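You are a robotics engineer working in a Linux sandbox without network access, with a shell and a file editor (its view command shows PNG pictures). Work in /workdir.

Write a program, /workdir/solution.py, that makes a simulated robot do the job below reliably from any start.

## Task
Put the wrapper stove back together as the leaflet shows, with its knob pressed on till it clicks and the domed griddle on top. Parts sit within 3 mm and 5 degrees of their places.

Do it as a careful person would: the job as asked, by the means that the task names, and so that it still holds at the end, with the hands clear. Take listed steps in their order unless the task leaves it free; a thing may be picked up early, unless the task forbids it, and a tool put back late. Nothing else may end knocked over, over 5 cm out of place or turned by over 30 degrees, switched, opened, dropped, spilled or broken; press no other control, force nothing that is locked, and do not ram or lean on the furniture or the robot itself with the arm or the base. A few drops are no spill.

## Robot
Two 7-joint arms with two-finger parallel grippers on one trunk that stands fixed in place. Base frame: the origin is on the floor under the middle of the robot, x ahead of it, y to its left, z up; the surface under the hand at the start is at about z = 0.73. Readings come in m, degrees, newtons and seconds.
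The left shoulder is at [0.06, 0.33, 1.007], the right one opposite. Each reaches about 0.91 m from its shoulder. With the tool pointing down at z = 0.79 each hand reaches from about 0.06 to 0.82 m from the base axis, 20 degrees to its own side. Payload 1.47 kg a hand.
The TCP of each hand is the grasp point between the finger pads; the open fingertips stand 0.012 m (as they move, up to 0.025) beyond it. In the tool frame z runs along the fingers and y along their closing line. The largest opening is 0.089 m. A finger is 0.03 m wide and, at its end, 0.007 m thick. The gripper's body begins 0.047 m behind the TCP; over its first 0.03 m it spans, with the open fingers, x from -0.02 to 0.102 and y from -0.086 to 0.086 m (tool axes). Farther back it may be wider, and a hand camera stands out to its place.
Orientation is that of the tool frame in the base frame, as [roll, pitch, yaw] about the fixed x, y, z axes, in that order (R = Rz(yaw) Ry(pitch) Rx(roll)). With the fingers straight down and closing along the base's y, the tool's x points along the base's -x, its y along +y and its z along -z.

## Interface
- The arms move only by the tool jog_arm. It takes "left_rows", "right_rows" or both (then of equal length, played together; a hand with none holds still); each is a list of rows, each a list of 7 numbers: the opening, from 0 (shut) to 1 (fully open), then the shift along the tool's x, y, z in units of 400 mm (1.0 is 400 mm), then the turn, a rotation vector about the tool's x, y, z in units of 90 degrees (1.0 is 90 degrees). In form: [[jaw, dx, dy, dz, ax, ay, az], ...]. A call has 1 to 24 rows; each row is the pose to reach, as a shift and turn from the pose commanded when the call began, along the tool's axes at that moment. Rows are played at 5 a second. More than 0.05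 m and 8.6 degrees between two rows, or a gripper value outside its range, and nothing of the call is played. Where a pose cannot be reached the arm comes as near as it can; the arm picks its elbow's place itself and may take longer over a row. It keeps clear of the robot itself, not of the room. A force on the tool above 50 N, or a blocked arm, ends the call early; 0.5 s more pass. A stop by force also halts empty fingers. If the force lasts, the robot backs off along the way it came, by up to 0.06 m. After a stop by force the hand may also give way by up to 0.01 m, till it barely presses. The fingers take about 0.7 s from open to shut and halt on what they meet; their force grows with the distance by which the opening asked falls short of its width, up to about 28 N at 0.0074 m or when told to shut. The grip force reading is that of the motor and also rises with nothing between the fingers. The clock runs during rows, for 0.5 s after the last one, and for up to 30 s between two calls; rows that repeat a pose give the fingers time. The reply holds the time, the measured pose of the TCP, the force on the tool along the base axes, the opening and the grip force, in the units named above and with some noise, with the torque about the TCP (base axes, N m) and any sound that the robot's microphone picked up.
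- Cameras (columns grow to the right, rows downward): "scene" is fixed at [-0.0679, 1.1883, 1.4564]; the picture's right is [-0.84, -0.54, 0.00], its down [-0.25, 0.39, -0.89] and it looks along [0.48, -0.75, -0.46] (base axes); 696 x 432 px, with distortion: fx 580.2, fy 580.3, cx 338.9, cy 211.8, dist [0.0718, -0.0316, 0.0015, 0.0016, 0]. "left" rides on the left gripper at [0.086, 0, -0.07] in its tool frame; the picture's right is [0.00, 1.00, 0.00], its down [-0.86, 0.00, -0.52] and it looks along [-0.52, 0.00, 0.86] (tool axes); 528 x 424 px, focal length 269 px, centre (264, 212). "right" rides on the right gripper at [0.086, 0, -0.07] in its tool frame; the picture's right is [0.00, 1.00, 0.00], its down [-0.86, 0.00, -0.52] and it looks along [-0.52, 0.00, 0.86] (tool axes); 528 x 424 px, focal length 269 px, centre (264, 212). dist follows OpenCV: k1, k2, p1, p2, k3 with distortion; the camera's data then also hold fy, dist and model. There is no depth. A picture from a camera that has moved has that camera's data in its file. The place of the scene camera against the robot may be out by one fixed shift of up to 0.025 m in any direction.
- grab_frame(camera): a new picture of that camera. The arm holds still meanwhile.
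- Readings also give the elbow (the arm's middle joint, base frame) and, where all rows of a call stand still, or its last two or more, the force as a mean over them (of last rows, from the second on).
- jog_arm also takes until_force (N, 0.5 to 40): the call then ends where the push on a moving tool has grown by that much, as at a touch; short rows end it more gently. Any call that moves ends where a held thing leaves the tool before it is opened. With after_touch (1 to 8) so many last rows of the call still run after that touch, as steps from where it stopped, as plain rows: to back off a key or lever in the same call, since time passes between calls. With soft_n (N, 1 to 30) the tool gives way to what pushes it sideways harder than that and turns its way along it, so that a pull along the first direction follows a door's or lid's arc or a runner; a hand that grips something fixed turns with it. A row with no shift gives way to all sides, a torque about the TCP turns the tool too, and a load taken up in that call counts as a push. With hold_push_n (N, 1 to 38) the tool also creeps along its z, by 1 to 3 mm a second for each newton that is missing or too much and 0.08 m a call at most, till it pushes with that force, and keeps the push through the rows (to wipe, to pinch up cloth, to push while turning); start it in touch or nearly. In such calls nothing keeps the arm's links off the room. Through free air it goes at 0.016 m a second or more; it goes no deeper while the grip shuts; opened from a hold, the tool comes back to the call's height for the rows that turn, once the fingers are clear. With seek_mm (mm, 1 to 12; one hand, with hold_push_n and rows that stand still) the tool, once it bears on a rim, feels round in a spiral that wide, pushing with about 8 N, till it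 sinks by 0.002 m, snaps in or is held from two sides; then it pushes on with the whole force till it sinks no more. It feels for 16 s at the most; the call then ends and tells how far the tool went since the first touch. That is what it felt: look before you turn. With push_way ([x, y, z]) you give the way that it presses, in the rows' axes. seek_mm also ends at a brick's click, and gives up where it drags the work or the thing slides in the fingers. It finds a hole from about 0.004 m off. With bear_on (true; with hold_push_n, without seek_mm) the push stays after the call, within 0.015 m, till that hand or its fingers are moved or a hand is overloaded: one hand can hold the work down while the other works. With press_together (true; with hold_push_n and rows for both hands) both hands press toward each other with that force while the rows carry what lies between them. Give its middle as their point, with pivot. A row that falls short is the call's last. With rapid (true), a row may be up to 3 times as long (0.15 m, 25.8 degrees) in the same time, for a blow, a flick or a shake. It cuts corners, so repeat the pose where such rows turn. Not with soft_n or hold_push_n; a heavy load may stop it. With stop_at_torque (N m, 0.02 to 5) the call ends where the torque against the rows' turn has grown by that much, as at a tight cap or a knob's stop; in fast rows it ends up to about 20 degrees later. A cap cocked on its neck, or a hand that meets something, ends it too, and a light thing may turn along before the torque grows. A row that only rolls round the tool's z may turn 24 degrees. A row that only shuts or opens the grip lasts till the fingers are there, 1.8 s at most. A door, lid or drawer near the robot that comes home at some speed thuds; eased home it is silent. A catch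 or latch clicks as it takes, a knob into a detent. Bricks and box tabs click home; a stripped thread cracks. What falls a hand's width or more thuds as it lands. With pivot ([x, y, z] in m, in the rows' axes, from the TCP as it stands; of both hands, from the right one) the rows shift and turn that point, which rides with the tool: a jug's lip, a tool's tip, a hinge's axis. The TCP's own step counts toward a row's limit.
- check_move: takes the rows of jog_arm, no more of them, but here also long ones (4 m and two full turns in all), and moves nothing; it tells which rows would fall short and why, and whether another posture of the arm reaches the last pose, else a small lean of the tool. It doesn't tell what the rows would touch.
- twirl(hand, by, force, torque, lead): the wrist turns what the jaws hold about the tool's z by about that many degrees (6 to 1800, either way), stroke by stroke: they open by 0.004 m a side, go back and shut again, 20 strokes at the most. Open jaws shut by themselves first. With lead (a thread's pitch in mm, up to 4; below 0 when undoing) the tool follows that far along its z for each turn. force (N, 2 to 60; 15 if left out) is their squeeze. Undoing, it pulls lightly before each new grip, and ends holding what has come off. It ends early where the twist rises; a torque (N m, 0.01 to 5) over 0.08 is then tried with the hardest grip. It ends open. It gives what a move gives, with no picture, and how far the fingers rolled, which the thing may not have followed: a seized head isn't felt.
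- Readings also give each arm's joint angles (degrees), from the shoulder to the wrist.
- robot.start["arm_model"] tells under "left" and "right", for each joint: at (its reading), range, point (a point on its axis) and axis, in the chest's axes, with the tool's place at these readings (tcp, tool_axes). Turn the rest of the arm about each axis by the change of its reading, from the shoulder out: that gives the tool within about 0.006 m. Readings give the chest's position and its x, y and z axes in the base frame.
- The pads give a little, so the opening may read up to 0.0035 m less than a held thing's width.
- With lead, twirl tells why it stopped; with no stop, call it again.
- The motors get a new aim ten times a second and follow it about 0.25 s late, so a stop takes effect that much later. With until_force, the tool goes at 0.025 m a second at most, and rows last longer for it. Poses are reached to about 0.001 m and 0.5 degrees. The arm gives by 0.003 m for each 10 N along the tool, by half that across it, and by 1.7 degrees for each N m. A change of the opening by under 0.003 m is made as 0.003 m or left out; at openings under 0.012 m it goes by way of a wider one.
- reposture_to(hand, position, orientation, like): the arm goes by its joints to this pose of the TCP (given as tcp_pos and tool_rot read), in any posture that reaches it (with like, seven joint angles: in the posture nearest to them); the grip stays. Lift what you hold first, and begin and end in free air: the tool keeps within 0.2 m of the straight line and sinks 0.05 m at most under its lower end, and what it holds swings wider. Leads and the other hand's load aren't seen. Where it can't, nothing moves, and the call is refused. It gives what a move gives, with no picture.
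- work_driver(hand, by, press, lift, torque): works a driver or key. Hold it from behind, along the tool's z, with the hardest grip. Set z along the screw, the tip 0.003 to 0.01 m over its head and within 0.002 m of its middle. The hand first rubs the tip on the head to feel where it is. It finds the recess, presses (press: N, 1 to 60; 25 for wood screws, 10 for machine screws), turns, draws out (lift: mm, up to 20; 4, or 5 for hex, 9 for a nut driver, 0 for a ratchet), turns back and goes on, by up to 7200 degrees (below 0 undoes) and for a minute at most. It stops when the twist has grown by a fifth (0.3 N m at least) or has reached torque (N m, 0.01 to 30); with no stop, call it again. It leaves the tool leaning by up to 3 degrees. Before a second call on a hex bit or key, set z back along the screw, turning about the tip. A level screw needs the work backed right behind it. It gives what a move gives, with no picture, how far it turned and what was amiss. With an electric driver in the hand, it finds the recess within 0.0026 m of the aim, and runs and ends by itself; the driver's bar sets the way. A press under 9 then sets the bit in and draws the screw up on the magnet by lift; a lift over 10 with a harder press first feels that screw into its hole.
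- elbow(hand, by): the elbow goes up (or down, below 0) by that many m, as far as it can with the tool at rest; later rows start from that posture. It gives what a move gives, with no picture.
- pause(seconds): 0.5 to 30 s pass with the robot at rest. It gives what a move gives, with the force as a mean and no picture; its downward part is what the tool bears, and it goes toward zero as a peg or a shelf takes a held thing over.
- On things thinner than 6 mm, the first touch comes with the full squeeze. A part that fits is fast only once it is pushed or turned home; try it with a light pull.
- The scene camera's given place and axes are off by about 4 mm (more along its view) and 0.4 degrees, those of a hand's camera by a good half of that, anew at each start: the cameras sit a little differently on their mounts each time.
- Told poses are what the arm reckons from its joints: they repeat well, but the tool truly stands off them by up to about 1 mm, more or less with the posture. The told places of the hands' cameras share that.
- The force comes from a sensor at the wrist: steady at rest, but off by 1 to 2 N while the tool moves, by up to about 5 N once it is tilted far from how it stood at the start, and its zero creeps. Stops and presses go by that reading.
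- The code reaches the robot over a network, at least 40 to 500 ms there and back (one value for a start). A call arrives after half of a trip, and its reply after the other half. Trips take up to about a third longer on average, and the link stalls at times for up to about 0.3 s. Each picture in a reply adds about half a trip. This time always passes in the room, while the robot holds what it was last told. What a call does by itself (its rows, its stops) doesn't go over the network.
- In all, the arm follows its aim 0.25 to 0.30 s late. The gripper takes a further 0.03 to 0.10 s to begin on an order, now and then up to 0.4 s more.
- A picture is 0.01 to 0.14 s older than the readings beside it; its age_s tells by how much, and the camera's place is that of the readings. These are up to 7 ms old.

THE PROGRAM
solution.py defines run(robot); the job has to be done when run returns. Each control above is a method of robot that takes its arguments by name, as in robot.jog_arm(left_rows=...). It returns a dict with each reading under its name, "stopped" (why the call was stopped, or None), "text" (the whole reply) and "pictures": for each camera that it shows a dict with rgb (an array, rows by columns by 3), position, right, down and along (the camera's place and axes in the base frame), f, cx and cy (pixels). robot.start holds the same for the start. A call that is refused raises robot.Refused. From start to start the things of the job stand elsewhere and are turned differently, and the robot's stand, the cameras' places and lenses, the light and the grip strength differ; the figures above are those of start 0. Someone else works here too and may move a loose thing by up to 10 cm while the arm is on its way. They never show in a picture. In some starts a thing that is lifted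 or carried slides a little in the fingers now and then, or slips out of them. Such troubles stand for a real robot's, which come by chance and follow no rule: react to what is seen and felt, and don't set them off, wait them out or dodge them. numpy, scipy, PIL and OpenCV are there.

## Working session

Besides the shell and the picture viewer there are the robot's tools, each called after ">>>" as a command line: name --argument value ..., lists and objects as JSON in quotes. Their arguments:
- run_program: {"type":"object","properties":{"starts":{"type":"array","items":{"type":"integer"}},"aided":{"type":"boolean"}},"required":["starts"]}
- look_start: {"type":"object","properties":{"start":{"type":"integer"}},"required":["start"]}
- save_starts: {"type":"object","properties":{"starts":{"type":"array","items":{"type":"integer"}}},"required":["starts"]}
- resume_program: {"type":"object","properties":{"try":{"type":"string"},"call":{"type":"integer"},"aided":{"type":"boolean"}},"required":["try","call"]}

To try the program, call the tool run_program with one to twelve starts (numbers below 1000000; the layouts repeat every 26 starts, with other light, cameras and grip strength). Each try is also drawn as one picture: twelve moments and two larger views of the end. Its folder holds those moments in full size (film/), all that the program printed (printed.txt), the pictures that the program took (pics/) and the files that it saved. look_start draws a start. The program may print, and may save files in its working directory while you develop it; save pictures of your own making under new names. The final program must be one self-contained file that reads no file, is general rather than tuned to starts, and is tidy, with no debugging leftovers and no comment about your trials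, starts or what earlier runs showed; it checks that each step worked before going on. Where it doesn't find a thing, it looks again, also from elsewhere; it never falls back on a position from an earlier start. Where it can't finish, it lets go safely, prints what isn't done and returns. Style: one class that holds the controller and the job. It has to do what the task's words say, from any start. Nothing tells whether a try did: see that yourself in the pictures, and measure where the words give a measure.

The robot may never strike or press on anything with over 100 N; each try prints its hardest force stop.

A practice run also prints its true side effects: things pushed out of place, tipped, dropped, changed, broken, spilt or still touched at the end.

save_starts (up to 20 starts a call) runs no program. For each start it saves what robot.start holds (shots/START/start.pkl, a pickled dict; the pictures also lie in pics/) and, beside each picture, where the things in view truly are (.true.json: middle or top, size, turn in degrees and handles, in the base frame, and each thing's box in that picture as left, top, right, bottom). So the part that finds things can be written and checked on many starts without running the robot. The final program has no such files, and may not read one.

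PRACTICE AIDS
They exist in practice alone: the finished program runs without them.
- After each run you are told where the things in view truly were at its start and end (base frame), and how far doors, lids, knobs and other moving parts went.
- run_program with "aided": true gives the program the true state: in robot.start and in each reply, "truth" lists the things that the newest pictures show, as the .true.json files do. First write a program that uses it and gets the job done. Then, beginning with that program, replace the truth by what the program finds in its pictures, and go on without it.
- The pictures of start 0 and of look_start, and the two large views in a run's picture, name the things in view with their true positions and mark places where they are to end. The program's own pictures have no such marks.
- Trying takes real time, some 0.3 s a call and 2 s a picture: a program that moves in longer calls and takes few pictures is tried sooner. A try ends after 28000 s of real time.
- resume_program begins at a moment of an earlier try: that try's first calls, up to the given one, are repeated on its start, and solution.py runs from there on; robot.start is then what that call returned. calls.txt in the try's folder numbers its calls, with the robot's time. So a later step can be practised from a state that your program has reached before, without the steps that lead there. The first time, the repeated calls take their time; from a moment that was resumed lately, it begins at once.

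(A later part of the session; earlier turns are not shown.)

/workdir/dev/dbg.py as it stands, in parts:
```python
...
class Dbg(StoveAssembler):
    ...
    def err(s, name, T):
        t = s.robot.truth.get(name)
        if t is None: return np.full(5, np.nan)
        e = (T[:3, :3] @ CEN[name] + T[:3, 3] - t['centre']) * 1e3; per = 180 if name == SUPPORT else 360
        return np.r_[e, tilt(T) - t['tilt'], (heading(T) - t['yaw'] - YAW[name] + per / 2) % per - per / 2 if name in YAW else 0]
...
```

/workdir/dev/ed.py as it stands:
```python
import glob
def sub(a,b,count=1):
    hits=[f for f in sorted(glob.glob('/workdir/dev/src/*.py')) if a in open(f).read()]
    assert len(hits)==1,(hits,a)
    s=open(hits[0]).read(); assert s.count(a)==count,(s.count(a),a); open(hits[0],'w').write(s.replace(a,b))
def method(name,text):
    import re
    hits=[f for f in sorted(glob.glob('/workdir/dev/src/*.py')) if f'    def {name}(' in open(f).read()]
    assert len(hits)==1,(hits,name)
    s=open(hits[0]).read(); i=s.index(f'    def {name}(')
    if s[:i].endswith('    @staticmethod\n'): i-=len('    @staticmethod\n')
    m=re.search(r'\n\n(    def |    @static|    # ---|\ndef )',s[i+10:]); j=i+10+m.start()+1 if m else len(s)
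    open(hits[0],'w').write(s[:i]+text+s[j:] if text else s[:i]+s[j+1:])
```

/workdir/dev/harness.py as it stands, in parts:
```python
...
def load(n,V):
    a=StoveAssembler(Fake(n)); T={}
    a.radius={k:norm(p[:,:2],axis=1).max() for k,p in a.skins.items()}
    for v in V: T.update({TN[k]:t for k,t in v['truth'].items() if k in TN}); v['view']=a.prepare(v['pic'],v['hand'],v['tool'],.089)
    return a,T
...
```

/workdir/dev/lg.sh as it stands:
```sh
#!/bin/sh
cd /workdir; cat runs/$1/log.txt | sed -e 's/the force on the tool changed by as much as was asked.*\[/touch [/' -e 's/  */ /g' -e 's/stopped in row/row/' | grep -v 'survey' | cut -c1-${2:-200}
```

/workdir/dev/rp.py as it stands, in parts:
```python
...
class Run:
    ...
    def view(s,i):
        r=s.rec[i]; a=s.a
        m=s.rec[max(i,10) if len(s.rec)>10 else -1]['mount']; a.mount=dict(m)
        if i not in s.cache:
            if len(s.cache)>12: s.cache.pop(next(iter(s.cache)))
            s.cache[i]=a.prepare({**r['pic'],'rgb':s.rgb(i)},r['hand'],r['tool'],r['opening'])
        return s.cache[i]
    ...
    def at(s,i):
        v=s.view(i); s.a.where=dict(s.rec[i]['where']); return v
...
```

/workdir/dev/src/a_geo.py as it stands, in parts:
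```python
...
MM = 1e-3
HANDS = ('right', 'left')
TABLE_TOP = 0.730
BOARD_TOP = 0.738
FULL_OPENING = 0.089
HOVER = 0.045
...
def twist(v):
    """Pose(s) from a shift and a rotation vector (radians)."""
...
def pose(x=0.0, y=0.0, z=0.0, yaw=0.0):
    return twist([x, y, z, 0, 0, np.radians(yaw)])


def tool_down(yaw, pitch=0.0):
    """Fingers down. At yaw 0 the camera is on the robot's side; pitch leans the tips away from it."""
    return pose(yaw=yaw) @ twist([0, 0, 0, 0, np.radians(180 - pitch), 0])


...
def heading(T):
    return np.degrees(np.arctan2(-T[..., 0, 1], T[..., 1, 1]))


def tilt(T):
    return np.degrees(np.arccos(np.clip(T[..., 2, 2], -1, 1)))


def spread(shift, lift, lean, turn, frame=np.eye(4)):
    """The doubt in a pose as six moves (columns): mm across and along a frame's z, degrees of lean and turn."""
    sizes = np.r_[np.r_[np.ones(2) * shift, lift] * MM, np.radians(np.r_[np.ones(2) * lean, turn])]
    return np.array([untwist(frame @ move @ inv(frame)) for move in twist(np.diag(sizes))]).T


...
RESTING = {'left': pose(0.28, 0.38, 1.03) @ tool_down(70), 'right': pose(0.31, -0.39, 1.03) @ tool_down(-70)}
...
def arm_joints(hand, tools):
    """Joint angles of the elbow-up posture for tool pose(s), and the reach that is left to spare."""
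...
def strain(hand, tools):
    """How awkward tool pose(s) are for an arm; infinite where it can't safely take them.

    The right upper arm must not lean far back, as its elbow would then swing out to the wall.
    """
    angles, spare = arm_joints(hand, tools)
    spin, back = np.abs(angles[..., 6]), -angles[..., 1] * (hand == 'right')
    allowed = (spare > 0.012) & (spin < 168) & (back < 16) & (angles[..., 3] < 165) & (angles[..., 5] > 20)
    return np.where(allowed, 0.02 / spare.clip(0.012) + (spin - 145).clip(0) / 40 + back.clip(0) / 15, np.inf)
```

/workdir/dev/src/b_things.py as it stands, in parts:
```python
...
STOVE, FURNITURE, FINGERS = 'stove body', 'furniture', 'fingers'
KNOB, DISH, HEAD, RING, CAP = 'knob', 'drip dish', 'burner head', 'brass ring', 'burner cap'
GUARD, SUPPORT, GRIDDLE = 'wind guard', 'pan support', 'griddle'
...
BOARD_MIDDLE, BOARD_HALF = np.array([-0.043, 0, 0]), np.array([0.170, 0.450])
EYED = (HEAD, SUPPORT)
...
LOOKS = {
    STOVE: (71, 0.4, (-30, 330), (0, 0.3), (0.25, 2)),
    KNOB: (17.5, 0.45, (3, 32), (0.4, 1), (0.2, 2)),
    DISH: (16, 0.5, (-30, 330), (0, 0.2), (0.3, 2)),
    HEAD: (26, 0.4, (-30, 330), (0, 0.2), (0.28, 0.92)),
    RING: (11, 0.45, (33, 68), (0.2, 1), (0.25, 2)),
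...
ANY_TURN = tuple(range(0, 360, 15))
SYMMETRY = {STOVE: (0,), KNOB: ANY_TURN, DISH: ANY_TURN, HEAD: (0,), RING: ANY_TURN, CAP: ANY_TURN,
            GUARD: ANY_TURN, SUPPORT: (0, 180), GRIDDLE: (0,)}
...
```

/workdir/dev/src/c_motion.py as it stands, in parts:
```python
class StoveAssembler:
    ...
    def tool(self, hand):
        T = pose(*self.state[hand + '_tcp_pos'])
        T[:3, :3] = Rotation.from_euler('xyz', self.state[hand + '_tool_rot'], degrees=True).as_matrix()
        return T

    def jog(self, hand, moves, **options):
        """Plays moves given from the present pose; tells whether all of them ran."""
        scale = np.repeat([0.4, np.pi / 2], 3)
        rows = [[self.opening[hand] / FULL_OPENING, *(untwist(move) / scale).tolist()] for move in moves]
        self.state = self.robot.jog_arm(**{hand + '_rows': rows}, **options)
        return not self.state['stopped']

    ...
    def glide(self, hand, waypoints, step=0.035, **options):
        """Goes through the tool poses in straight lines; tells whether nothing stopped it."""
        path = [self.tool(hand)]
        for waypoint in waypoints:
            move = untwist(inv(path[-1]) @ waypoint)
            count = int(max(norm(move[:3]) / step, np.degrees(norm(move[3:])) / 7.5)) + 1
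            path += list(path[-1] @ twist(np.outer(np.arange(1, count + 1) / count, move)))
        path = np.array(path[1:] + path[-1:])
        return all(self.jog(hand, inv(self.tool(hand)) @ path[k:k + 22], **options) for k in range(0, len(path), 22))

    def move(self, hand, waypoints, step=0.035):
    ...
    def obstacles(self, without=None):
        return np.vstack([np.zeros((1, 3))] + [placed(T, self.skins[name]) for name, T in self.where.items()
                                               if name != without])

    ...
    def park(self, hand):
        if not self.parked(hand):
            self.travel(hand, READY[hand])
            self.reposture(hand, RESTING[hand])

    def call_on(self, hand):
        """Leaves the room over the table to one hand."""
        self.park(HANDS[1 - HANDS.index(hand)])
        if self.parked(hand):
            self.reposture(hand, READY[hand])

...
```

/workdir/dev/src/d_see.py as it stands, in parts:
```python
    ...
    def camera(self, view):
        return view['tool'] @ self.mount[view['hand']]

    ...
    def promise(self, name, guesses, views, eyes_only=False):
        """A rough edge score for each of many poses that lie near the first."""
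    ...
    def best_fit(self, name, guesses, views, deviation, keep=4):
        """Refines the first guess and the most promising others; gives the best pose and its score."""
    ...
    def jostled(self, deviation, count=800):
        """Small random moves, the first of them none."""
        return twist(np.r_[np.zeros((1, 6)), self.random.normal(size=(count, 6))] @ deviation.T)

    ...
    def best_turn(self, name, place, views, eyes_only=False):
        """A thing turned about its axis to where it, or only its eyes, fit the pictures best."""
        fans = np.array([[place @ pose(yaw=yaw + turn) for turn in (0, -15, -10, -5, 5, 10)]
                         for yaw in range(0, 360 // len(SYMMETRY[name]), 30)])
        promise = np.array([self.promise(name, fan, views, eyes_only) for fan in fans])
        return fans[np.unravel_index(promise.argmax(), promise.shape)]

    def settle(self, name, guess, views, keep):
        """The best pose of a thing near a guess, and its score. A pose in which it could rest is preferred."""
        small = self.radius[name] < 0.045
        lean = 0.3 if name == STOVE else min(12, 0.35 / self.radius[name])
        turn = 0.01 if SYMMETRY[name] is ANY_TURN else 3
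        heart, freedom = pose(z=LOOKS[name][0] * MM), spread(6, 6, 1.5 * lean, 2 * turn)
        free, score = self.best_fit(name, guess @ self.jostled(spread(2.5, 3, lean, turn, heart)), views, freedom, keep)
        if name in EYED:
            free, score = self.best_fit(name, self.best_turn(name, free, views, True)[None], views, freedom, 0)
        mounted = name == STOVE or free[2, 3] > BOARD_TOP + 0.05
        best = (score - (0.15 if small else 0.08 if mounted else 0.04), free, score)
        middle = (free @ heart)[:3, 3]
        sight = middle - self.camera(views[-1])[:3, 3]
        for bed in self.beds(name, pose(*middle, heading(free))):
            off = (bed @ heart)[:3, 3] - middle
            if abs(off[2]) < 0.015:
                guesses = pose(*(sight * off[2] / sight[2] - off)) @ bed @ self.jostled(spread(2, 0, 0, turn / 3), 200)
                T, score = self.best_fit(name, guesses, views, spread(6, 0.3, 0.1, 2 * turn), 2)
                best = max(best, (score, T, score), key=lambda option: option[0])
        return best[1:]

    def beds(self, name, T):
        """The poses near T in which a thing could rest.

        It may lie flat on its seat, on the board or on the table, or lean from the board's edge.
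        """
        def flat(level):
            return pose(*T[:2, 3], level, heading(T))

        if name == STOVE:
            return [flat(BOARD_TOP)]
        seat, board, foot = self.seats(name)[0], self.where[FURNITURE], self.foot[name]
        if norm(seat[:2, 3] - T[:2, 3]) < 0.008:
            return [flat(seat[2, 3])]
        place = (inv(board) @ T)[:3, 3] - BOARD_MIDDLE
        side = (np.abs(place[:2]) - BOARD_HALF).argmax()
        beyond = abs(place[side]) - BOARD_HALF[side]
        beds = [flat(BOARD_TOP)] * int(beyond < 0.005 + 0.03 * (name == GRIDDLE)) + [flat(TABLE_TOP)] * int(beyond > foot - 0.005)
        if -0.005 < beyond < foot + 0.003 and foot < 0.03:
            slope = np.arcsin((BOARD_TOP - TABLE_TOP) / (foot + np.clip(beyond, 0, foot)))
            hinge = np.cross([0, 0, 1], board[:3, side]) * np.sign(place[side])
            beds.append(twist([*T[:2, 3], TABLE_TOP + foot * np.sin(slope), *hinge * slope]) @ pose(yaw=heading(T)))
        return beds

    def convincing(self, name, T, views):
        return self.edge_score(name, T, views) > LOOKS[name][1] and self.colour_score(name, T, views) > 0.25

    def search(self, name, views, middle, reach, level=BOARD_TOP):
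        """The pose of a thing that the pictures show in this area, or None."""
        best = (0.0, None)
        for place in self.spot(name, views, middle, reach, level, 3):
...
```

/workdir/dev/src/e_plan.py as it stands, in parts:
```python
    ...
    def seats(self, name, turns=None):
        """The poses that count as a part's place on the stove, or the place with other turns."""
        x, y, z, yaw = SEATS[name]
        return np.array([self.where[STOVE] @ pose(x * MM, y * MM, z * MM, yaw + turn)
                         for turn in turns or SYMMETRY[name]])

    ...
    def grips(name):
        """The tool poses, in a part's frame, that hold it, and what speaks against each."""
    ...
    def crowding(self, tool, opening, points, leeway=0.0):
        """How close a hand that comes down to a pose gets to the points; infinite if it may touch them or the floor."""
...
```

View /workdir/start0/pics/000_scene.png

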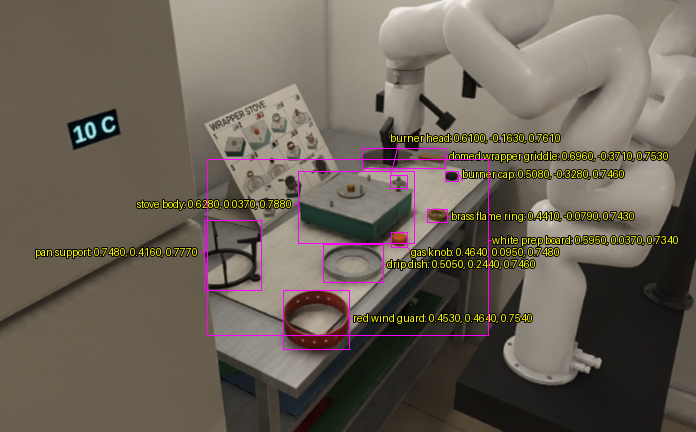

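```bash
cd /workdir && dev/lg.sh 017_start17 170 | tail -22; tail -8 runs/017_start17/calls.txt | cut -c1-400; cat runs/017_start17/printed.txt | tail; cat dev/harness.py
```

```text
[79 t250 p16] LETGO Refused: row 1 steps farther than a row can; nothing moved
[86 t268 p17] see knob right True sc 0.76 col 0.85 tilt 16 z 735.3 err [-0.4 -0.4 -1.1 -4.8 0. ]
[89 t277 p18] see knob right True sc 0.55 col 0.84 tilt 16 z 735.8 err [-0.4 -0.4 -0.6 -4.8 0. ]
[92 t285 p19] follow [0. 0.] [ 0.1 -0.1 0. 0. 0. ]
[92 t285 p19] CARRY knob left yaw 166>-165 pitch 8 [ 370. -336. 736.] > [490. -91. 806.]
[98 t303 p19] LETGO Refused: row 1 steps farther than a row can; nothing moved
[105 t320 p20] see knob right True sc 0.75 col 0.80 tilt 16 z 735.4 err [ 0.1 -0.3 -1. -4.5 0. ]
[108 t329 p21] see knob right True sc 0.54 col 0.82 tilt 16 z 736.0 err [-0. -0.3 -0.4 -4.6 0. ]
[111 t337 p22] follow [0. 0.] [ 0.1 -0.1 0. 0. 0. ]
[111 t337 p22] CARRY knob left yaw -0>30 pitch 8 [ 371. -336. 736.] > [490. -91. 806.]
[117 t354 p22] LETGO Refused: row 1 steps farther than a row can; nothing moved
[124 t371 p23] see knob right True sc 0.76 col 0.87 tilt 16 z 735.4 err [-0.2 -0.4 -1. -4.7 0. ]
[127 t380 p24] see knob right True sc 0.53 col 0.87 tilt 16 z 735.8 err [-0.3 -0.4 -0.6 -4.8 0. ]
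[130 t388 p25] follow [0. 0.] [ 0.1 -0.1 0. 0. 0. ]
[130 t388 p25] CARRY knob left yaw 121>150 pitch 8 [ 370. -336. 736.] > [490. -91. 806.]
[136 t404 p25] LETGO Refused: row 1 steps farther than a row can; nothing moved
[143 t421 p26] see knob right True sc 0.75 col 0.82 tilt 16 z 735.4 err [-0.1 -0.3 -1. -4.7 0. ]
[146 t430 p27] see knob right True sc 0.56 col 0.81 tilt 16 z 735.8 err [-0.2 -0.3 -0.6 -4.7 0. ]
[149 t437 p28] follow [0. 0.] [ 0.1 -0.1 0. 0. 0. ]
[149 t437 p28] CARRY knob left yaw 136>165 pitch 8 [ 371. -336. 736.] > [490. -91. 806.]
[155 t454 p28] LETGO NoneType: None
[159 t466 p28] END 84.390737885
145 445.4 s reposture_to
146 447.3 s reposture_to
147 449.3 s jog_arm
148 454.5 s jog_arm
149 457.0 s jog_arm
150 458.2 s jog_arm
151 463.7 s jog_arm
152 466.3 s reposture_to
Starting afresh: row 1 steps farther than a row can; nothing moved.
Starting afresh: row 1 steps farther than a row can; nothing moved.
Starting afresh: row 1 steps farther than a row can; nothing moved.
Starting afresh: row 1 steps farther than a row can; nothing moved.
Starting afresh: row 1 steps farther than a row can; nothing moved.
Starting afresh: row 1 steps farther than a row can; nothing moved.
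Giving up: row 1 steps farther than a row can; nothing moved. Not in place: knob, drip dish, burner head, brass ring, burner cap, wind guard, pan support, griddle.
exec(open('dev/data.py').read())
import os,time
SRC=''.join(open(f).read() for f in sorted(glob.glob('dev/src/*.py')))
exec(SRC)
class Fake:
    def __init__(s,n): s.start=pickle.load(open(f'shots/{n}/start.pkl','rb'))
def true_pose(name,t):
    yaw=t['yaw']+YAW.get(name,0); T=pose(yaw=yaw); T[:3,3]=t['centre']-T[:3,:3]@CEN[name]; return T
def load(n,V):
    a=StoveAssembler(Fake(n)); T={}
    a.radius={k:norm(p[:,:2],axis=1).max() for k,p in a.skins.items()}
    for v in V: T.update({TN[k]:t for k,t in v['truth'].items() if k in TN}); v['view']=a.prepare(v['pic'],v['hand'],v['tool'],.089)
    return a,T
def draw(a,view,rgb,things,zoom=None,size=400):
    im=rgb[:,:,::-1].copy(); im[~view['free']]=im[~view['free']]//2+[60,0,0]
    U=[a.project(view,T,*a.visible_edges(n,T,view))[0] for n,T in things]; u=np.vstack(U)
    if zoom and len(u)>3:
        lo=u.min(0)-10;hi=u.max(0)+10;k=size/(hi-lo).max()
        im=cv2.warpAffine(im,np.array([[k,0,-lo[0]*k],[0,k,-lo[1]*k]]),(size,size),flags=cv2.INTER_CUBIC); u=(u-lo)*k
    for q in u: cv2.circle(im,tuple(int(x) for x in np.round(q)),1 if zoom else 0,(0,255,0),-1)
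    return im
```

```bash
cd /workdir && dev/lg.sh 017_start1 150 | head -120
```

```text
[32 t109 p9] see knob right True sc 0.74 col 0.84 tilt 17 z 735.5 err [-1. 0.6 -1. -5.5 0. ]
[34 t114 p10] see knob right True sc 0.60 col 0.79 tilt 16 z 735.8 err [-1.1 0.4 -0.6 -5.6 0. ]
[34 t114 p10] CARRY knob right yaw -180>-180 pitch 15 [ 471. -244. 736.] > [ 590. -191. 806.]
[37 t119 p11] see knob right True sc 0.58 col 0.80 tilt 16 z 735.9 err [-1.2 0.3 -0.5 -5.6 0. ]
[40 t126 p11] lower gap 0.1 xy [ 0.1 -0. ] F [-0.3, 0.3, -0.1] w 0.0581
[44 t134 p12] held knob slide [-1.8 0. 0.2] [ 0. 5.6 -0.4] sc 0.64/0.73 err [-0.5 -0.2 -0.1 -0.1 0. ] stove [-0.4 -0.4 -0.2 0. 0. ] rel [-0.1 0.2]
[46 t136 p13] held knob slide [-0.3 0. 0.3] [ 0. 0. -0.3] sc 0.62/0.63 err [-0.8 1. -0.2 -0.7 0. ] stove [-0.3 -0.1 -0.3 0. -0.1] rel [-0.5 1.1]
[48 t141 p13] lower gap 0.0 xy [0.3 0.1] F [-0.1, -0.4, -0.3] w 0.0376
 call 55 ['heard: snap']
[59 t153 p13] press True 5.0:-0 2.8:-0 1.2:1 1.1:4 1.1:8 1.0:12 0.9:14 -0.6:16* -0.7:13 -0.8:10 -0.8:6 -0.8:3 [-1.5, -0.5, 2.6]
[63 t159 p14] see knob right True sc 0.80 col 0.72 tilt 0 z 806.0 err [-0.6 0.1 -0. 0. 0. ]
[65 t164 p15] see knob right True sc 0.82 col 0.68 tilt 0 z 806.2 err [-0.3 0. 0.2 0. 0. ]
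[65 t164 p15] seated knob True [-0.1 -0.2 0.2] tilt 0.0 yaw -0.0 TRUE off [-0. -0. -0. -0. -0.]
[67 t169 p16] see drip dish right True sc 0.89 col 0.98 tilt 0 z 737.8 err [-0.5 -0.2 -0.2 0. 0. ]
[69 t175 p17] see drip dish right True sc 0.84 col 0.98 tilt 0 z 737.8 err [-0.7 -0.1 -0.2 0. 0. ]
[69 t175 p17] CARRY drip dish right yaw -30>-45 pitch 0 [554. 94. 738.] > [ 688. -113. 804.]
[74 t188 p18] see drip dish right True sc 0.83 col 0.94 tilt 0 z 738.2 err [-0.5 -0. 0.2 0.1 0. ]
[77 t196 p18] lower gap -0.3 xy [ 0.1 -0.9] F [-0.5, 0.2, -0.2] w 0.0224
[82 t206 p19] held drip dish slide [ 0.2 -0.6 0.2] [0.7 0. 0.4] sc 0.85/0.63 err [ 0.7 0.4 -0.4 -0.4 0. ] stove [ 0. -0.1 -0.7 0. 0.1] rel [0.7 0.5]
 call 85 row 3 (right hand): touch []
[85 t214 p19] lower gap 0.2 xy [-0.2 -0.4] F [0.1, 0.5, -0.2] w 0.0043
[89 t220 p20] see drip dish right True sc 0.88 col 0.98 tilt 0 z 803.8 err [-0.2 0.6 -0.2 0. 0. ]
[91 t225 p21] see drip dish right True sc 0.75 col 0.98 tilt 0 z 803.9 err [-0.5 0.6 -0.1 0. 0. ]
[91 t225 p21] seated drip dish True [-0.2 -0.7 -0.1] tilt 0.0 yaw -15.0 TRUE off [-0. -1. -0. -0. -0.]
[93 t230 p22] see burner head right True sc 0.64 col 0.99 tilt 0 z 738.0 err [-0.1 -0.4 0. 0. -0.2]
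[96 t238 p23] see burner head right True sc 0.67 col 0.99 tilt 0 z 738.3 err [-0.1 -0.1 0.3 0. -0.4]
[96 t238 p23] CARRY burner head right yaw 116>90 pitch 0 [ 603. -322. 738.] > [ 688. -113. 811.]
[99 t245 p24] see burner head right True sc 0.68 col 0.94 tilt 0 z 738.4 err [-0. -0.1 0.4 0. -0.4]
[102 t254 p24] lower gap 0.2 xy [-0.3 0.4] F [-0.3, 0.3, -0.3] w 0.03
[106 t263 p25] held burner head slide [ 0.1 -0.1 1.1] [-0.2 -0.4 -0.1] sc 0.62/0.76 err [-0.1 0.4 -0.3 0.6 -0. ] stove [-0.5 0.3 -0.5 0.1 0. ] rel [0.
 call 108 row 22 (right hand): touch []
[108 t270 p25] lower gap 0.5 xy [0.7 0.2] F [-0.1, -0.1, -0.2] w 0.0099
[112 t276 p26] see burner head right True sc 0.70 col 0.93 tilt 0 z 810.7 err [-0.1 0.1 -0.3 0. 0. ]
[114 t282 p27] see burner head right True sc 0.77 col 0.99 tilt 0 z 810.6 err [-0.3 0.3 -0.4 0. 0.1]
[114 t282 p27] seated burner head True [ 0.4 -0. 0. ] tilt 0.0 yaw 0.1 TRUE off [ 0.5 -0. 0.4 -0. -0. ]
[116 t287 p28] see brass ring right True sc 0.84 col 0.72 tilt 0 z 738.0 err [-0.4 0.2 0.5 0. 0. ]
[118 t292 p29] see brass ring right True sc 0.85 col 0.83 tilt 0 z 738.0 err [-0.4 0.2 0.5 0. 0. ]
[118 t292 p29] CARRY brass ring right yaw -15>-15 pitch 8 [ 498. -151. 738.] > [ 688. -113. 835.]
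[121 t300 p30] see brass ring right True sc 0.84 col 0.80 tilt 0 z 737.6 err [-0.6 0.2 0.1 0. 0. ]
[124 t306 p30] lower gap -0.1 xy [ 0.2 -0. ] F [-0.5, 0.6, -0.5] w 0.0716
[128 t314 p31] held brass ring slide [ 0.1 -0.1 0.3] [-0.1 0.1 0.6] sc 0.83/0.67 err [-0.3 0.5 -0.6 0.3 0. ] stove [-0.1 0.5 -0.1 0. 0.1] rel [-0.2 0.
 call 130 row 20 (right hand): touch []
[130 t321 p31] lower gap 0.1 xy [ 0.6 -0.3] F [-0.3, 0.6, -0.2] w 0.0521
[134 t326 p32] see brass ring right True sc 0.82 col 0.84 tilt 0 z 834.5 err [0.3 0.4 0. 0. 0. ]
[136 t332 p33] see brass ring right True sc 0.88 col 0.97 tilt 0 z 834.5 err [ 0.2 -0. 0. 0. 0. ]
[136 t332 p33] seated brass ring True [ 0.5 -0.3 -0.1] tilt 0.0 yaw 0.1 TRUE off [-0. -0. -0.1 -0. -0. ]
[138 t337 p34] see burner cap right True sc 0.79 col 0.68 tilt 0 z 738.1 err [-0.5 0. 0.1 0. 0. ]
[140 t342 p35] see burner cap right True sc 0.74 col 0.78 tilt 0 z 738.3 err [-0.5 0.2 0.3 0. 0. ]
[140 t342 p35] CARRY burner cap right yaw 120>150 pitch 8 [ 481. -420. 738.] > [ 688. -113. 846.]
[143 t348 p36] see burner cap right True sc 0.73 col 0.75 tilt 0 z 738.4 err [-0.4 0.3 0.4 0. 0. ]
[146 t354 p36] lower gap 0.1 xy [ 0.3 -0.1] F [-0.4, 0.4, -0.3] w 0.0584
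[151 t366 p37] held burner cap slide [-0.7 -0.3 -0.4] [ 0.7 1. -7. ] sc 0.59/0.81 err [-0.2 0. -0.3 0.4 0. ] stove [-0.6 0.4 -0.2 0. 0. ] rel [ 0.4 -0
[153 t368 p38] held burner cap slide [-0.1 -0. 0.2] [ 0. -0. 0.2] sc 0.56/0.86 err [-0.3 0.3 0.2 -0.9 0. ] stove [-0.7 0.1 -0.4 0. 0. ] rel [0.3 0.2]
 call 155 row 14 (right hand): touch []
[155 t375 p38] lower gap 1.0 xy [ 0.4 -0.1] F [-0.3, 0.4, -0.2] w 0.038
[159 t381 p39] see burner cap right True sc 0.88 col 0.33 tilt 0 z 845.9 err [-0.7 0.2 -0.1 0. 0. ]
[162 t388 p40] see burner cap right True sc 0.88 col 0.34 tilt 0 z 846.1 err [-0.6 -0.2 0.1 0. 0. ]
[162 t388 p40] seated burner cap True [-0.3 -0.5 0.3] tilt 0.0 yaw 29.9 TRUE off [-0. -0. 0.2 -0. -0. ]
[167 t400 p41] see wind guard left True sc 0.91 col 0.33 tilt 0 z 737.9 err [-0.3 -1. -0.1 0. 0. ]
[169 t405 p42] see wind guard left True sc 0.86 col 0.41 tilt 0 z 737.8 err [-0.4 -1. -0.2 0. 0. ]
[169 t405 p42] CARRY wind guard left yaw 120>90 pitch 15 [545. 287. 738.] > [ 688. -113. 808.]
[172 t411 p43] see wind guard left True sc 0.89 col 0.25 tilt 0 z 737.8 err [-0.4 -0.9 -0.2 0. 0. ]
[175 t418 p43] lower gap -0.3 xy [-0.5 -0. ] F [0.0, -0.4, -0.4] w 0.0215
[180 t431 p44] held wind guard slide [-0.3 0.1 0.4] [ 0.9 -0.5 -1.9] sc 0.88/0.74 err [-0. -0.5 -1.2 0.6 0. ] stove [-0.8 -0.6 -0.5 0.1 -0.1] rel [0.8
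 call 182 row 15 (left hand): touch []
[182 t437 p44] lower gap 0.1 xy [-0.1 0. ] F [-0.2, -0.5, 0.1] w 0.005
[186 t443 p45] see wind guard left True sc 0.95 col 0.44 tilt 0 z 807.8 err [-1.4 -0.9 -0.2 0. 0. ]
[188 t448 p46] see wind guard left True sc 0.96 col 0.49 tilt 0 z 807.8 err [-1.5 -1.1 -0.2 0. 0. ]
[188 t448 p46] seated wind guard True [-2.2 -1.4 0.2] tilt 0.0 yaw -30.0 TRUE off [-1. -0. 0.4 -0. -0. ]
[190 t454 p47] see pan support left True sc 0.80 col 0.63 tilt 0 z 738.0 err [-0.8 -2.1 0. 0. 0.2]
[192 t462 p48] see pan support left True sc 0.84 col 0.52 tilt 0 z 738.0 err [-0.4 -1.2 0. 0. 0.3]
[192 t462 p48] CARRY pan support left yaw -124>135 pitch 22 [782. 236. 738.] > [ 688. -113. 804.]
[196 t475 p49] see pan support left True sc 0.81 col 0.60 tilt 0 z 738.5 err [-0.6 -2. 0.5 0. 0.2]
[199 t489 p49] lower gap 0.7 xy [ 0.4 -0.2] F [-0.1, -0.1, -0.2] w 0.0696
[204 t500 p50] held pan support slide [-0.1 -0.4 0.9] [-0.1 -0.1 -0.2] sc 0.80/0.85 err [-1.2 -1.1 0.9 0. -0.4] stove [-0.7 -0.9 0.7 0. -0. ] rel [-0.
 call 207 row 3 (left hand): touch []
[207 t510 p50] lower gap 4.5 xy [-0.2 -0.4] F [-0.6, -1.0, -4.5] w 0.0541
[209 t514 p51] held pan support slide [-0.2 -0.2 0.1] [-0.1 -0.2 0.1] sc 0.81/0.80 err [-1.5 -0.7 0.7 0.4 0. ] stove [-1.1 -1.2 0.8 0. -0.1] rel [-0.3
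 call 212 row 6 (left hand): touch []
[212 t524 p51] lower gap -0.3 xy [0.2 0.3] F [-0.8, 0.4, -2.8] w 0.0541
[217 t532 p52] see pan support left True sc 0.77 col 0.41 tilt 0 z 804.1 err [-1. -1.3 0.1 0. -0.4]
[219 t540 p53] see pan support left True sc 0.76 col 0.31 tilt 0 z 804.0 err [-1. -0.9 0. 0. -0.4]
[219 t540 p53] seated pan support True [-1.2 0.8 0. ] tilt 0.0 yaw -0.4 TRUE off [-0. -0. -0. -0. 0.]
[224 t556 p54] see griddle right True sc 0.85 col 0.91 tilt 0 z 737.8 err [ 0.4 -0.1 -0.2 0. -0.4]
[226 t562 p55] see griddle right True sc 0.83 col 0.95 tilt 0 z 737.9 err [-0.1 -0.1 -0.1 0. -0.4]
[226 t562 p55] DRAG right -113>-143 [0. 0.] pitch 15
[229 t571 p56] see griddle right True sc 0.75 col 0.88 tilt 0 z 737.7 err [-0. 0.1 -0.4 0.1 -0.3]
[232 t579 p56] lower gap -0.2 xy [-0.2 0.5] F [-0.2, 0.3, -0.1] w 0.0452
[235 t586 p56] lower gap -0.1 xy [-0.4 -0.6] F [-1.9, -0.3, -0.2] w 0.0221
[239 t592 p57] see griddle right True sc 0.88 col 0.95 tilt 0 z 737.8 err [-0.2 0.3 -0.2 0. -0.1]
[242 t600 p58] see griddle right True sc 0.86 col 0.93 tilt 0 z 737.7 err [-0.4 0.2 -0.3 0. -0. ]
[244 t606 p59] follow [0. 0.] [-0.3 0.3 0. 0. 0.1]
[244 t606 p59] CARRY griddle right yaw -53>-120 pitch 0 [ 702. -506. 738.] > [ 688. -113. 872.]
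[248 t616 p60] see griddle right True sc 0.68 col 0.89 tilt 0 z 737.6 err [-0.4 0.4 -0.5 0.1 -0.3]
[251 t624 p60] lower gap -0.1 xy [-0.5 -0.3] F [-0.4, 0.1, -0.1] w 0.0888
[256 t636 p61] held griddle slide [ 0.2 0.1 -0.7] [ 0.1 0.4 -0.2] sc 0.68/0.77 err [-0.3 2. 0.7 0.3 -0.2] stove [-0.5 1.3 -0.4 0. 0. ] rel [0.2 0.7]
 call 258 row 14 (right hand): touch []
[258 t642 p61] lower gap 0.7 xy [0.5 0.6] F [-0.1, 0.4, -2.6] w 0.0818
[263 t650 p62] see griddle right True sc 0.82 col 0.83 tilt 0 z 871.3 err [-0.6 0. -0.7 0. 0. ]
[265 t656 p63] see griddle right True sc 0.84 col 0.87 tilt 0 z 871.2 err [-0.8 0.4 -0.8 0. 0. ]
[265 t656 p63] seated griddle False [ 0.8 0. -0.4] tilt 0.0 yaw 60.0 TRUE off [-45. -25.5 0.4 -0. 60. ]
[267 t661 p64] follow [0. 0.] [-0.3 0.3 0. 0. 0.1]
[267 t661 p64] CARRY griddle left yaw -120>-180 pitch 8 [ 688. -112. 871.] > [ 688. -113. 872.]
[275 t681 p65] see griddle left True sc 0.67 col 0.79 tilt 0 z 872.1 err [-0.7 -0.3 0.3 0.2 0.2]
[278 t690 p65] lower gap 0.1 xy [-0.1 -0.1] F [0.1, -0.6, -0.4] w 0.0884
[282 t698 p66] held griddle slide [0.6 0.5 1.1] [-0.6 -3.4 0.7] sc 0.76/0.78 err [-2.9 -1.1 0.4 2.3 -0.6] stove [-0.7 -1.1 0.4 0. 0. ] rel [-2.2 -0.1]
 call 284 row 13 (left hand): touch []
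[284 t703 p66] lower gap 2.4 xy [-0.1 0.4] F [0.0, -0.4, -2.8] w 0.0818
[289 t712 p67] see griddle left True sc 0.84 col 0.82 tilt 0 z 871.6 err [-1.4 -1.8 -0.4 0. -0.1]
[292 t720 p68] see griddle left True sc 0.79 col 0.89 tilt 0 z 872.0 err [-1.2 -1.6 -0. 0. 0.1]
[292 t720 p68] seated griddle True [-1.4 -0. 0.4] tilt 0.0 yaw 1.0 TRUE off [-0. 0.5 0.4 -0. 1. ]
[292 t720 p68] LETGO NoneType: None
[296 t731 p68] END 168.674651149
```

```bash
cd /workdir && cat > /tmp/a.py <<'E'
exec(open('dev/rp.py').read())
R=Run('017_start17'); a=R.a; R.at(19); T=a.where[KNOB]; print(T.round(3)); print(a.where[STOVE][:3,3])
G,c=a.grips(KNOB)
for h in HANDS:
    tools=T@G; s=strain(h,tools)+strain(h,pose(z=HOVER)@tools); ang,sp=arm_joints(h,pose(z=HOVER)@tools)
    ok=np.isfinite(s); print(h,ok.sum(),len(s))
    cr=np.array([a.crowding(t,.058,a.obstacles(KNOB)) for t in tools[:168]])
    for k in np.argsort(s[:168]+cr)[:6]: print('  ',k,s[k].round(2),cr[k].round(2),ang[k].round(0),heading(tools[k]).round(),(180-tilt(tools[k])).round())
for p in [(0.37,-0.336,0.75),(0.37,-0.336,0.8),(0.33,-0.3,0.8),(0.3,-0.2,0.8),(0.3,0,0.8)]:
  for pitch in (0,-15,15): print(p,pitch,arm_joints('right',pose(*p)@tool_down(0,pitch))[0].round())
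E
timeout 300 python3 /tmp/a.py; python3 - <<'E'
import json,glob,numpy as np
P={}
for s in range(26):
    for f in glob.glob(f'/workdir/shots/{s}/pics/*.true.json'):
        d=json.load(open(f)); d=d if isinstance(d,list) else d.get('things',d)
        for t in d: P.setdefault(t['name'],{})[s]=t
for n in P:
    c=np.array([t['centre'] for t in P[n].values()]); print(n,len(c),c.min(0),c.max(0),[(s,round(t['tilt'])) for s,t in P[n].items() if t.get('tilt',0)>2])
E
```

```text
[[ 1.  -0.  -0.3  0.4]
 [ 0.   1.  -0.  -0.3]
 [ 0.3 -0.   1.   0.7]
 [ 0.   0.   0.   1. ]]
[ 0.6 -0.   0.7]
right 20 336
   97 0.94 0.4 [ -1. -11.   0. 156.  -0.  40.  -1.] -180.0 6.0
   83 0.95 0.4 [ -4. -11.   0. 157.   8.  40.   4.] 166.0 8.0
   111 0.97 0.4 [  2. -11.   0. 157.  -8.  40.  -6.] -166.0 8.0
   69 1.01 0.4 [ -7. -11.   0. 158.  16.  39.   8.] 151.0 11.0
   125 1.04 0.4 [  4. -12.   0. 158. -17.  39. -11.] -151.0 11.0
   55 1.11 0.4 [ -9. -12.   0. 159.  25.  38.  13.] 136.0 15.0
left 176 336
   34 0.43 0.4 [  68.   46.    0.   86.  -42.   25. -141.] -59.0 33.0
   40 0.43 0.4 [ 68.  46.   0.  86. -42.  25.  39.] 121.0 33.0
   159 0.46 0.4 [ 65.  47.   0.  84.  -0.  26. -42.] 74.0 23.0
   167 0.46 0.4 [ 65.  47.   0.  84.  -0.  26. 138.] -106.0 23.0
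   48 0.48 0.4 [  70.   47.    0.   83.  -48.   31. -120.] -44.0 35.0
   54 0.48 0.4 [ 70.  47.   0.  83. -48.  31.  60.] 136.0 35.0
(0.37, -0.336, 0.75) 0 [ -1.   1.   0. 162.   0.  18. 179.]
(0.37, -0.336, 0.75) -15 [ -1.   8.   0. 148.  -0.  39. 179.]
(0.37, -0.336, 0.75) 15 [ -1.   0.   0. 173. 178.   8. 178.]
(0.37, -0.336, 0.8) 0 [ -1. -11.   0. 161.   0.  30. 179.]
(0.37, -0.336, 0.8) -15 [ -1.  -1.   0. 148.  -0.  48. 179.]
(0.37, -0.336, 0.8) 15 [ -2. -17.   0. 173.   3.   8. 180.]
(0.33, -0.3, 0.8) 0 [   6.  -19.    0.  168.   -0.   31. -174.]
(0.33, -0.3, 0.8) -15 [   5.   -8.    0.  155.    2.   48. -176.]
(0.33, -0.3, 0.8) 15 [  11.  -27.    0.  181.  -15.   12. -178.]
(0.3, -0.2, 0.8) 0 [  28.  -19.    0.  168.   -0.   31. -152.]
(0.3, -0.2, 0.8) -15 [  25.   -9.    0.  156.    9.   46. -162.]
(0.3, -0.2, 0.8) 15 [  31.  -26.    0.  178.  -28.   16. -133.]
(0.3, 0, 0.8) 0 [  54.    6.    0.  142.   -0.   33. -126.]
(0.3, 0, 0.8) -15 [  49.   11.    0.  132.   15.   47. -142.]
(0.3, 0, 0.8) 15 [ 56.   3.   0. 147. -32.  24. -96.]
drip dish 26 [0.425 0.034 0.746] [0.575 0.247 0.746] []
burner head 26 [ 0.37  -0.511  0.761] [ 0.781 -0.1    0.761] []
brass flame ring 26 [ 0.38  -0.417  0.742] [ 0.72  -0.061  0.743] [(7, 16), (8, 15), (14, 17)]
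burner cap 26 [ 0.383 -0.42   0.744] [ 0.655 -0.019  0.746] [(3, 20), (8, 24), (18, 20), (20, 25)]
red wind guard 26 [0.414 0.194 0.754] [0.588 0.464 0.756] [(0, 5), (2, 5), (4, 5), (9, 6), (21, 6)]
pan support 26 [0.629 0.202 0.775] [0.809 0.416 0.777] [(5, 6), (6, 5), (11, 5), (16, 4), (18, 6), (19, 6), (22, 4), (23, 5)]
domed wrapper griddle 26 [ 0.477 -0.582  0.747] [ 0.761 -0.331  0.754] [(0, 4), (8, 5), (12, 5), (13, 4), (23, 4)]
gas knob 26 [ 0.368 -0.481  0.746] [0.631 0.095 0.748] [(1, 22), (17, 21)]
stove body 25 [ 0.578 -0.163  0.788] [0.678 0.037 0.788] []
white prep board 24 [ 0.545 -0.163  0.734] [0.645 0.037 0.734] []
```

```bash
cd /workdir && cp -r dev/src dev/src_017 && cat > /tmp/e.py <<'E'
import sys; sys.path.insert(0,'dev')
from ed import *
sub('''    The right upper arm must not lean far back, as its elbow would then swing out to the wall.
    """''','''    The right upper arm must not lean far back, as its elbow would then swing out to the wall,
    and neither hand may come near the place where the other one rests.
    """''')
sub('''    allowed = (spare > 0.012) & (spin < 168) & (back < 16) & (angles[..., 3] < 165) & (angles[..., 5] > 20)
    return np.where(allowed, 0.02 / spare.clip(0.012) + (spin - 145).clip(0) / 40 + back.clip(0) / 15, np.inf)
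''','''    room = norm(tools[..., :2, 3] - RESTING[OTHER[hand]][:2, 3], axis=-1)
    allowed = (spare > 0.012) & (spin < 168) & (back < 16) & (room > 0.24)
    allowed &= (angles[..., 3] < 165) & (angles[..., 5] > 20)
    cost = 0.02 / spare.clip(0.012) + (spin - 145).clip(0) / 40 + back.clip(0) / 15 + 20 * (0.32 - room).clip(0)
    return np.where(allowed, cost, np.inf)
''')
sub("HANDS = ('right', 'left')\n","HANDS = ('right', 'left')\nOTHER = {'right': 'left', 'left': 'right'}\n")
sub("self.park(HANDS[1 - HANDS.index(hand)])","self.park(OTHER[hand])")
sub('''        return all(self.jog(hand, inv(self.tool(hand)) @ path[k:k + 22], **options) for k in range(0, len(path), 22))
''','''        for stretch in np.split(path, range(22, len(path), 22)):
            finished = self.jog(hand, inv(self.tool(hand)) @ stretch, **options)
            if not finished or norm((self.tool(hand) - stretch[-1])[:3, 3]) > 0.008:
                return False
        return True
''')
sub('''tells whether nothing stopped it."""''','''tells whether it got to the end."""''')
sub('''f'the {hand} arm was stopped: {self.state["stopped"]}\'''','''f'the {hand} arm was held up: {self.state["stopped"] or "it fell short"}\'''')
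method('beds','''    def beds(self, name, T):
        """The poses near T in which a thing could rest.

        It may lie flat on its seat, on the board or on the table, or lean from the board's edge.
        """
        def flat(level):
            return pose(*T[:2, 3], level, heading(T))

        if name == STOVE:
            return [flat(BOARD_TOP)]
        seat, board, foot = self.seats(name)[0], self.where[FURNITURE], self.foot[name]
        if norm(seat[:2, 3] - T[:2, 3]) < 0.008:
            return [flat(seat[2, 3])]
        place = (inv(board) @ T)[:3, 3] - BOARD_MIDDLE
        side = (np.abs(place[:2]) - BOARD_HALF).argmax()
        beyond = abs(place[side]) - BOARD_HALF[side]
        beds = []
        if beyond < (0.035 if name == GRIDDLE else 0.0025):
            beds.append(flat(BOARD_TOP))
        if beyond > foot - 0.008:
            beds.append(flat(TABLE_TOP))
        if 0 < beyond < foot + 0.005 and foot < 0.03:
            slopes, height = np.radians(np.arange(5, 36, 0.5)), LOOKS[name][0] * MM
            overhangs = (BOARD_TOP - TABLE_TOP) / np.tan(slopes) - foot * np.cos(slopes) + height * np.sin(slopes)
            slope = slopes[np.abs(overhangs - beyond).argmin()]
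            hinge = np.cross([0, 0, 1], board[:3, side]) * np.sign(place[side])
            beds.append(twist([*T[:2, 3], TABLE_TOP + foot * np.sin(slope), *hinge * slope]) @ pose(yaw=heading(T)))
        return beds
''')
method('settle','''    def settle(self, name, guess, views, keep):
        """The best pose of a thing near a guess, and its score. A pose in which it could rest is preferred."""
        small = self.radius[name] < 0.045
        lean = 0.3 if name == STOVE else min(12, 0.35 / self.radius[name])
        turn = 0.01 if SYMMETRY[name] is ANY_TURN else 3
        heart, freedom = pose(z=LOOKS[name][0] * MM), spread(6, 6, 1.5 * lean, 2 * turn)
        free, score = self.best_fit(name, guess @ self.jostled(spread(2.5, 3, lean, turn, heart)), views, freedom, keep)
        if name in EYED:
            turned = self.best_turn(name, free, views, True)
            if self.promise(name, turned[None], views, True) > self.promise(name, free[None], views, True) + 0.15:
                free, score = self.best_fit(name, turned[None], views, freedom, 0)
        mounted = name == STOVE or free[2, 3] > BOARD_TOP + 0.05
        best = (score - (0.15 if small else 0.08 if mounted else 0.04), free, score)
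        middle = (free @ heart)[:3, 3]
        sight = middle - self.camera(views[-1])[:3, 3]

        def on_sight(T):
            """The place on the line of sight where the thing stands as high as it does at T."""
            return middle + sight * ((T @ heart)[2, 3] - middle[2]) / sight[2]

        for bed in self.beds(name, pose(*(middle if mounted else on_sight(pose(z=BOARD_TOP))), heading(free))):
            if abs((bed @ heart)[2, 3] - middle[2]) < 0.015:
                bed = pose(*on_sight(bed) - (bed @ heart)[:3, 3]) @ bed
                T, score = self.best_fit(name, bed @ self.jostled(spread(2, 0, 0, turn / 3), 200), views,
                                         spread(6, 0.3, 0.1, 2 * turn), 2)
                best = max(best, (score, T, score), key=lambda option: option[0])
        return best[1:]
''')
E
python3 /tmp/e.py && cat > /tmp/t.py <<'E'
exec(open('dev/rp.py').read())
for d,name in (('017_start20',CAP),('017_start8',CAP),('017_start8',RING),('017_start7',RING),('017_start17',KNOB),('017_start1',KNOB),('016_start20',CAP),('016_start8',CAP)):
    R=Run(d); a=R.a; n=0
    for e in R.ev:
        if e[0]!='see' or e[1]!=name: continue
        t=R.rec[e[2]]['truth'].get(name)
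        if t is None or t['tilt']<3: continue
        n+=1
        if n>8: break
        ids=e[6] or [e[2]]; V=[R.view(i) for i in ids]; R.at(e[2])
        T,sc=a.settle(name,e[4],V,3); print(d,name,e[2],len(V),'true tilt',t['tilt'],'err',err(name,T,t),f'{sc:.2f}')
E
timeout 500 python3 /tmp/t.py
```

```text
017_start20 burner cap 33 1 true tilt 25 err [ 1.4  3.5  2.7 -2.6  0. ] 0.84
017_start20 burner cap 34 1 true tilt 25 err [  3.4   0.3   1.  -25.    0. ] 0.72
017_start20 burner cap 35 1 true tilt 25 err [-0.4  1.   0.1 -0.5  0. ] 0.69
017_start20 burner cap 36 2 true tilt 25 err [-0.2  0.9  0.2 -1.5  0. ] 0.74
017_start20 burner cap 37 3 true tilt 25 err [-0.3  1.   0.4 -1.   0. ] 0.76
017_start20 burner cap 39 1 true tilt 25 err [  2.9   0.5   0.  -25.    0. ] 0.71
017_start20 burner cap 40 2 true tilt 25 err [  0.3   0.6  -0.  -25.    0. ] 0.65
017_start20 burner cap 42 3 true tilt 25 err [  1.1  -0.4  -0.3 -25.    0. ] 0.59
017_start8 burner cap 33 1 true tilt 24 err [  0.9  -2.    4.8 -12.4   0. ] 0.87
017_start8 burner cap 34 2 true tilt 24 err [  0.7  -0.3   1.  -24.    0. ] 0.74
017_start8 burner cap 35 3 true tilt 24 err [  0.2  -0.8   0.9 -24.    0. ] 0.61
017_start8 burner cap 39 1 true tilt 24 err [-0.6 -0.8 -0.1 -0.   0. ] 0.84
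017_start8 burner cap 40 2 true tilt 24 err [-0.7 -0.8  0.2  0.5  0. ] 0.81
017_start8 burner cap 42 3 true tilt 24 err [-0.7 -0.5  0.5  0.5  0. ] 0.77
017_start8 brass ring 27 1 true tilt 15 err [-1.2 -0.8 -0.  -0.   0. ] 0.82
017_start8 brass ring 28 2 true tilt 15 err [-1.1 -0.8  0.  -0.   0. ] 0.84
017_start8 brass ring 29 3 true tilt 15 err [-1.  -0.7  0.  -0.   0. ] 0.84
017_start7 brass ring 27 1 true tilt 16 err [ 0.6 -1.  -0.5  0.5  0. ] 0.80
017_start7 brass ring 28 2 true tilt 16 err [ 0.7 -0.5  0.1  1.   0. ] 0.82
017_start7 brass ring 29 3 true tilt 16 err [ 0.5 -0.4 -0.1  0.5  0. ] 0.83
017_start17 knob 9 1 true tilt 21 err [ 0.1  0.2  0.  -0.5  0. ] 0.75
017_start17 knob 10 2 true tilt 21 err [0.1 0.2 0.7 1.5 0. ] 0.72
017_start17 knob 11 1 true tilt 21 err [ 0.1 -0.2  0.  -0.5  0. ] 0.76
017_start17 knob 12 2 true tilt 21 err [ 0.2 -0.1  0.6  2.   0. ] 0.71
017_start17 knob 14 1 true tilt 21 err [-0.1 -0.2  0.  -0.5  0. ] 0.77
017_start17 knob 15 2 true tilt 21 err [ 0.1 -0.1  0.4  2.   0. ] 0.74
017_start17 knob 17 1 true tilt 21 err [-0.1 -0.4 -0.  -0.5  0. ] 0.76
017_start17 knob 18 2 true tilt 21 err [ 0.  -0.2  0.5  1.5  0. ] 0.71
017_start1 knob 9 1 true tilt 22 err [-0.8  0.4  0.1 -1.   0. ] 0.79
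017_start1 knob 10 2 true tilt 22 err [-0.7  0.2  0.6  1.   0. ] 0.80
017_start1 knob 11 3 true tilt 22 err [-0.7  0.2  0.8  1.   0. ] 0.80
016_start20 burner cap 93 1 true tilt 24 err [  3.3  -0.9   1.  -24.    0. ] 0.69
016_start20 burner cap 94 2 true tilt 24 err [ 0.7  0.5 -0.5 -0.4  0. ] 0.72
016_start20 burner cap 95 3 true tilt 24 err [ 0.6  1.7 -0.5  0.8  0. ] 0.72
016_start20 burner cap 97 1 true tilt 23 err [  3.    3.3   1.  -23.    0. ] 0.67
016_start20 burner cap 98 2 true tilt 23 err [  2.4   1.9   0.8 -23.    0. ] 0.53
016_start20 burner cap 99 3 true tilt 23 err [ 1.1  1.1 -1.   5.4  0. ] 0.69
016_start20 burner cap 101 1 true tilt 21 err [ 3.1 -0.1  4.2 -3.2  0. ] 0.76
016_start20 burner cap 102 1 true tilt 21 err [1.1 2.9 1.5 5.8 0. ] 0.84
016_start8 burner cap 42 1 true tilt 24 err [  1.6  -1.4   1.1 -24.    0. ] 0.72
016_start8 burner cap 43 2 true tilt 24 err [  0.2  -0.4   1.  -24.    0. ] 0.68
016_start8 burner cap 44 3 true tilt 24 err [-0.3 -0.1  0.6  0.5  0. ] 0.77
016_start8 burner cap 45 1 true tilt 24 err [  2.2   0.    1.1 -24.    0. ] 0.73
016_start8 burner cap 46 2 true tilt 24 err [  0.7  -0.2   1.  -24.    0. ] 0.66
016_start8 burner cap 47 3 true tilt 24 err [-0.1 -0.4 -0.5 11.5  0. ] 0.65
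```

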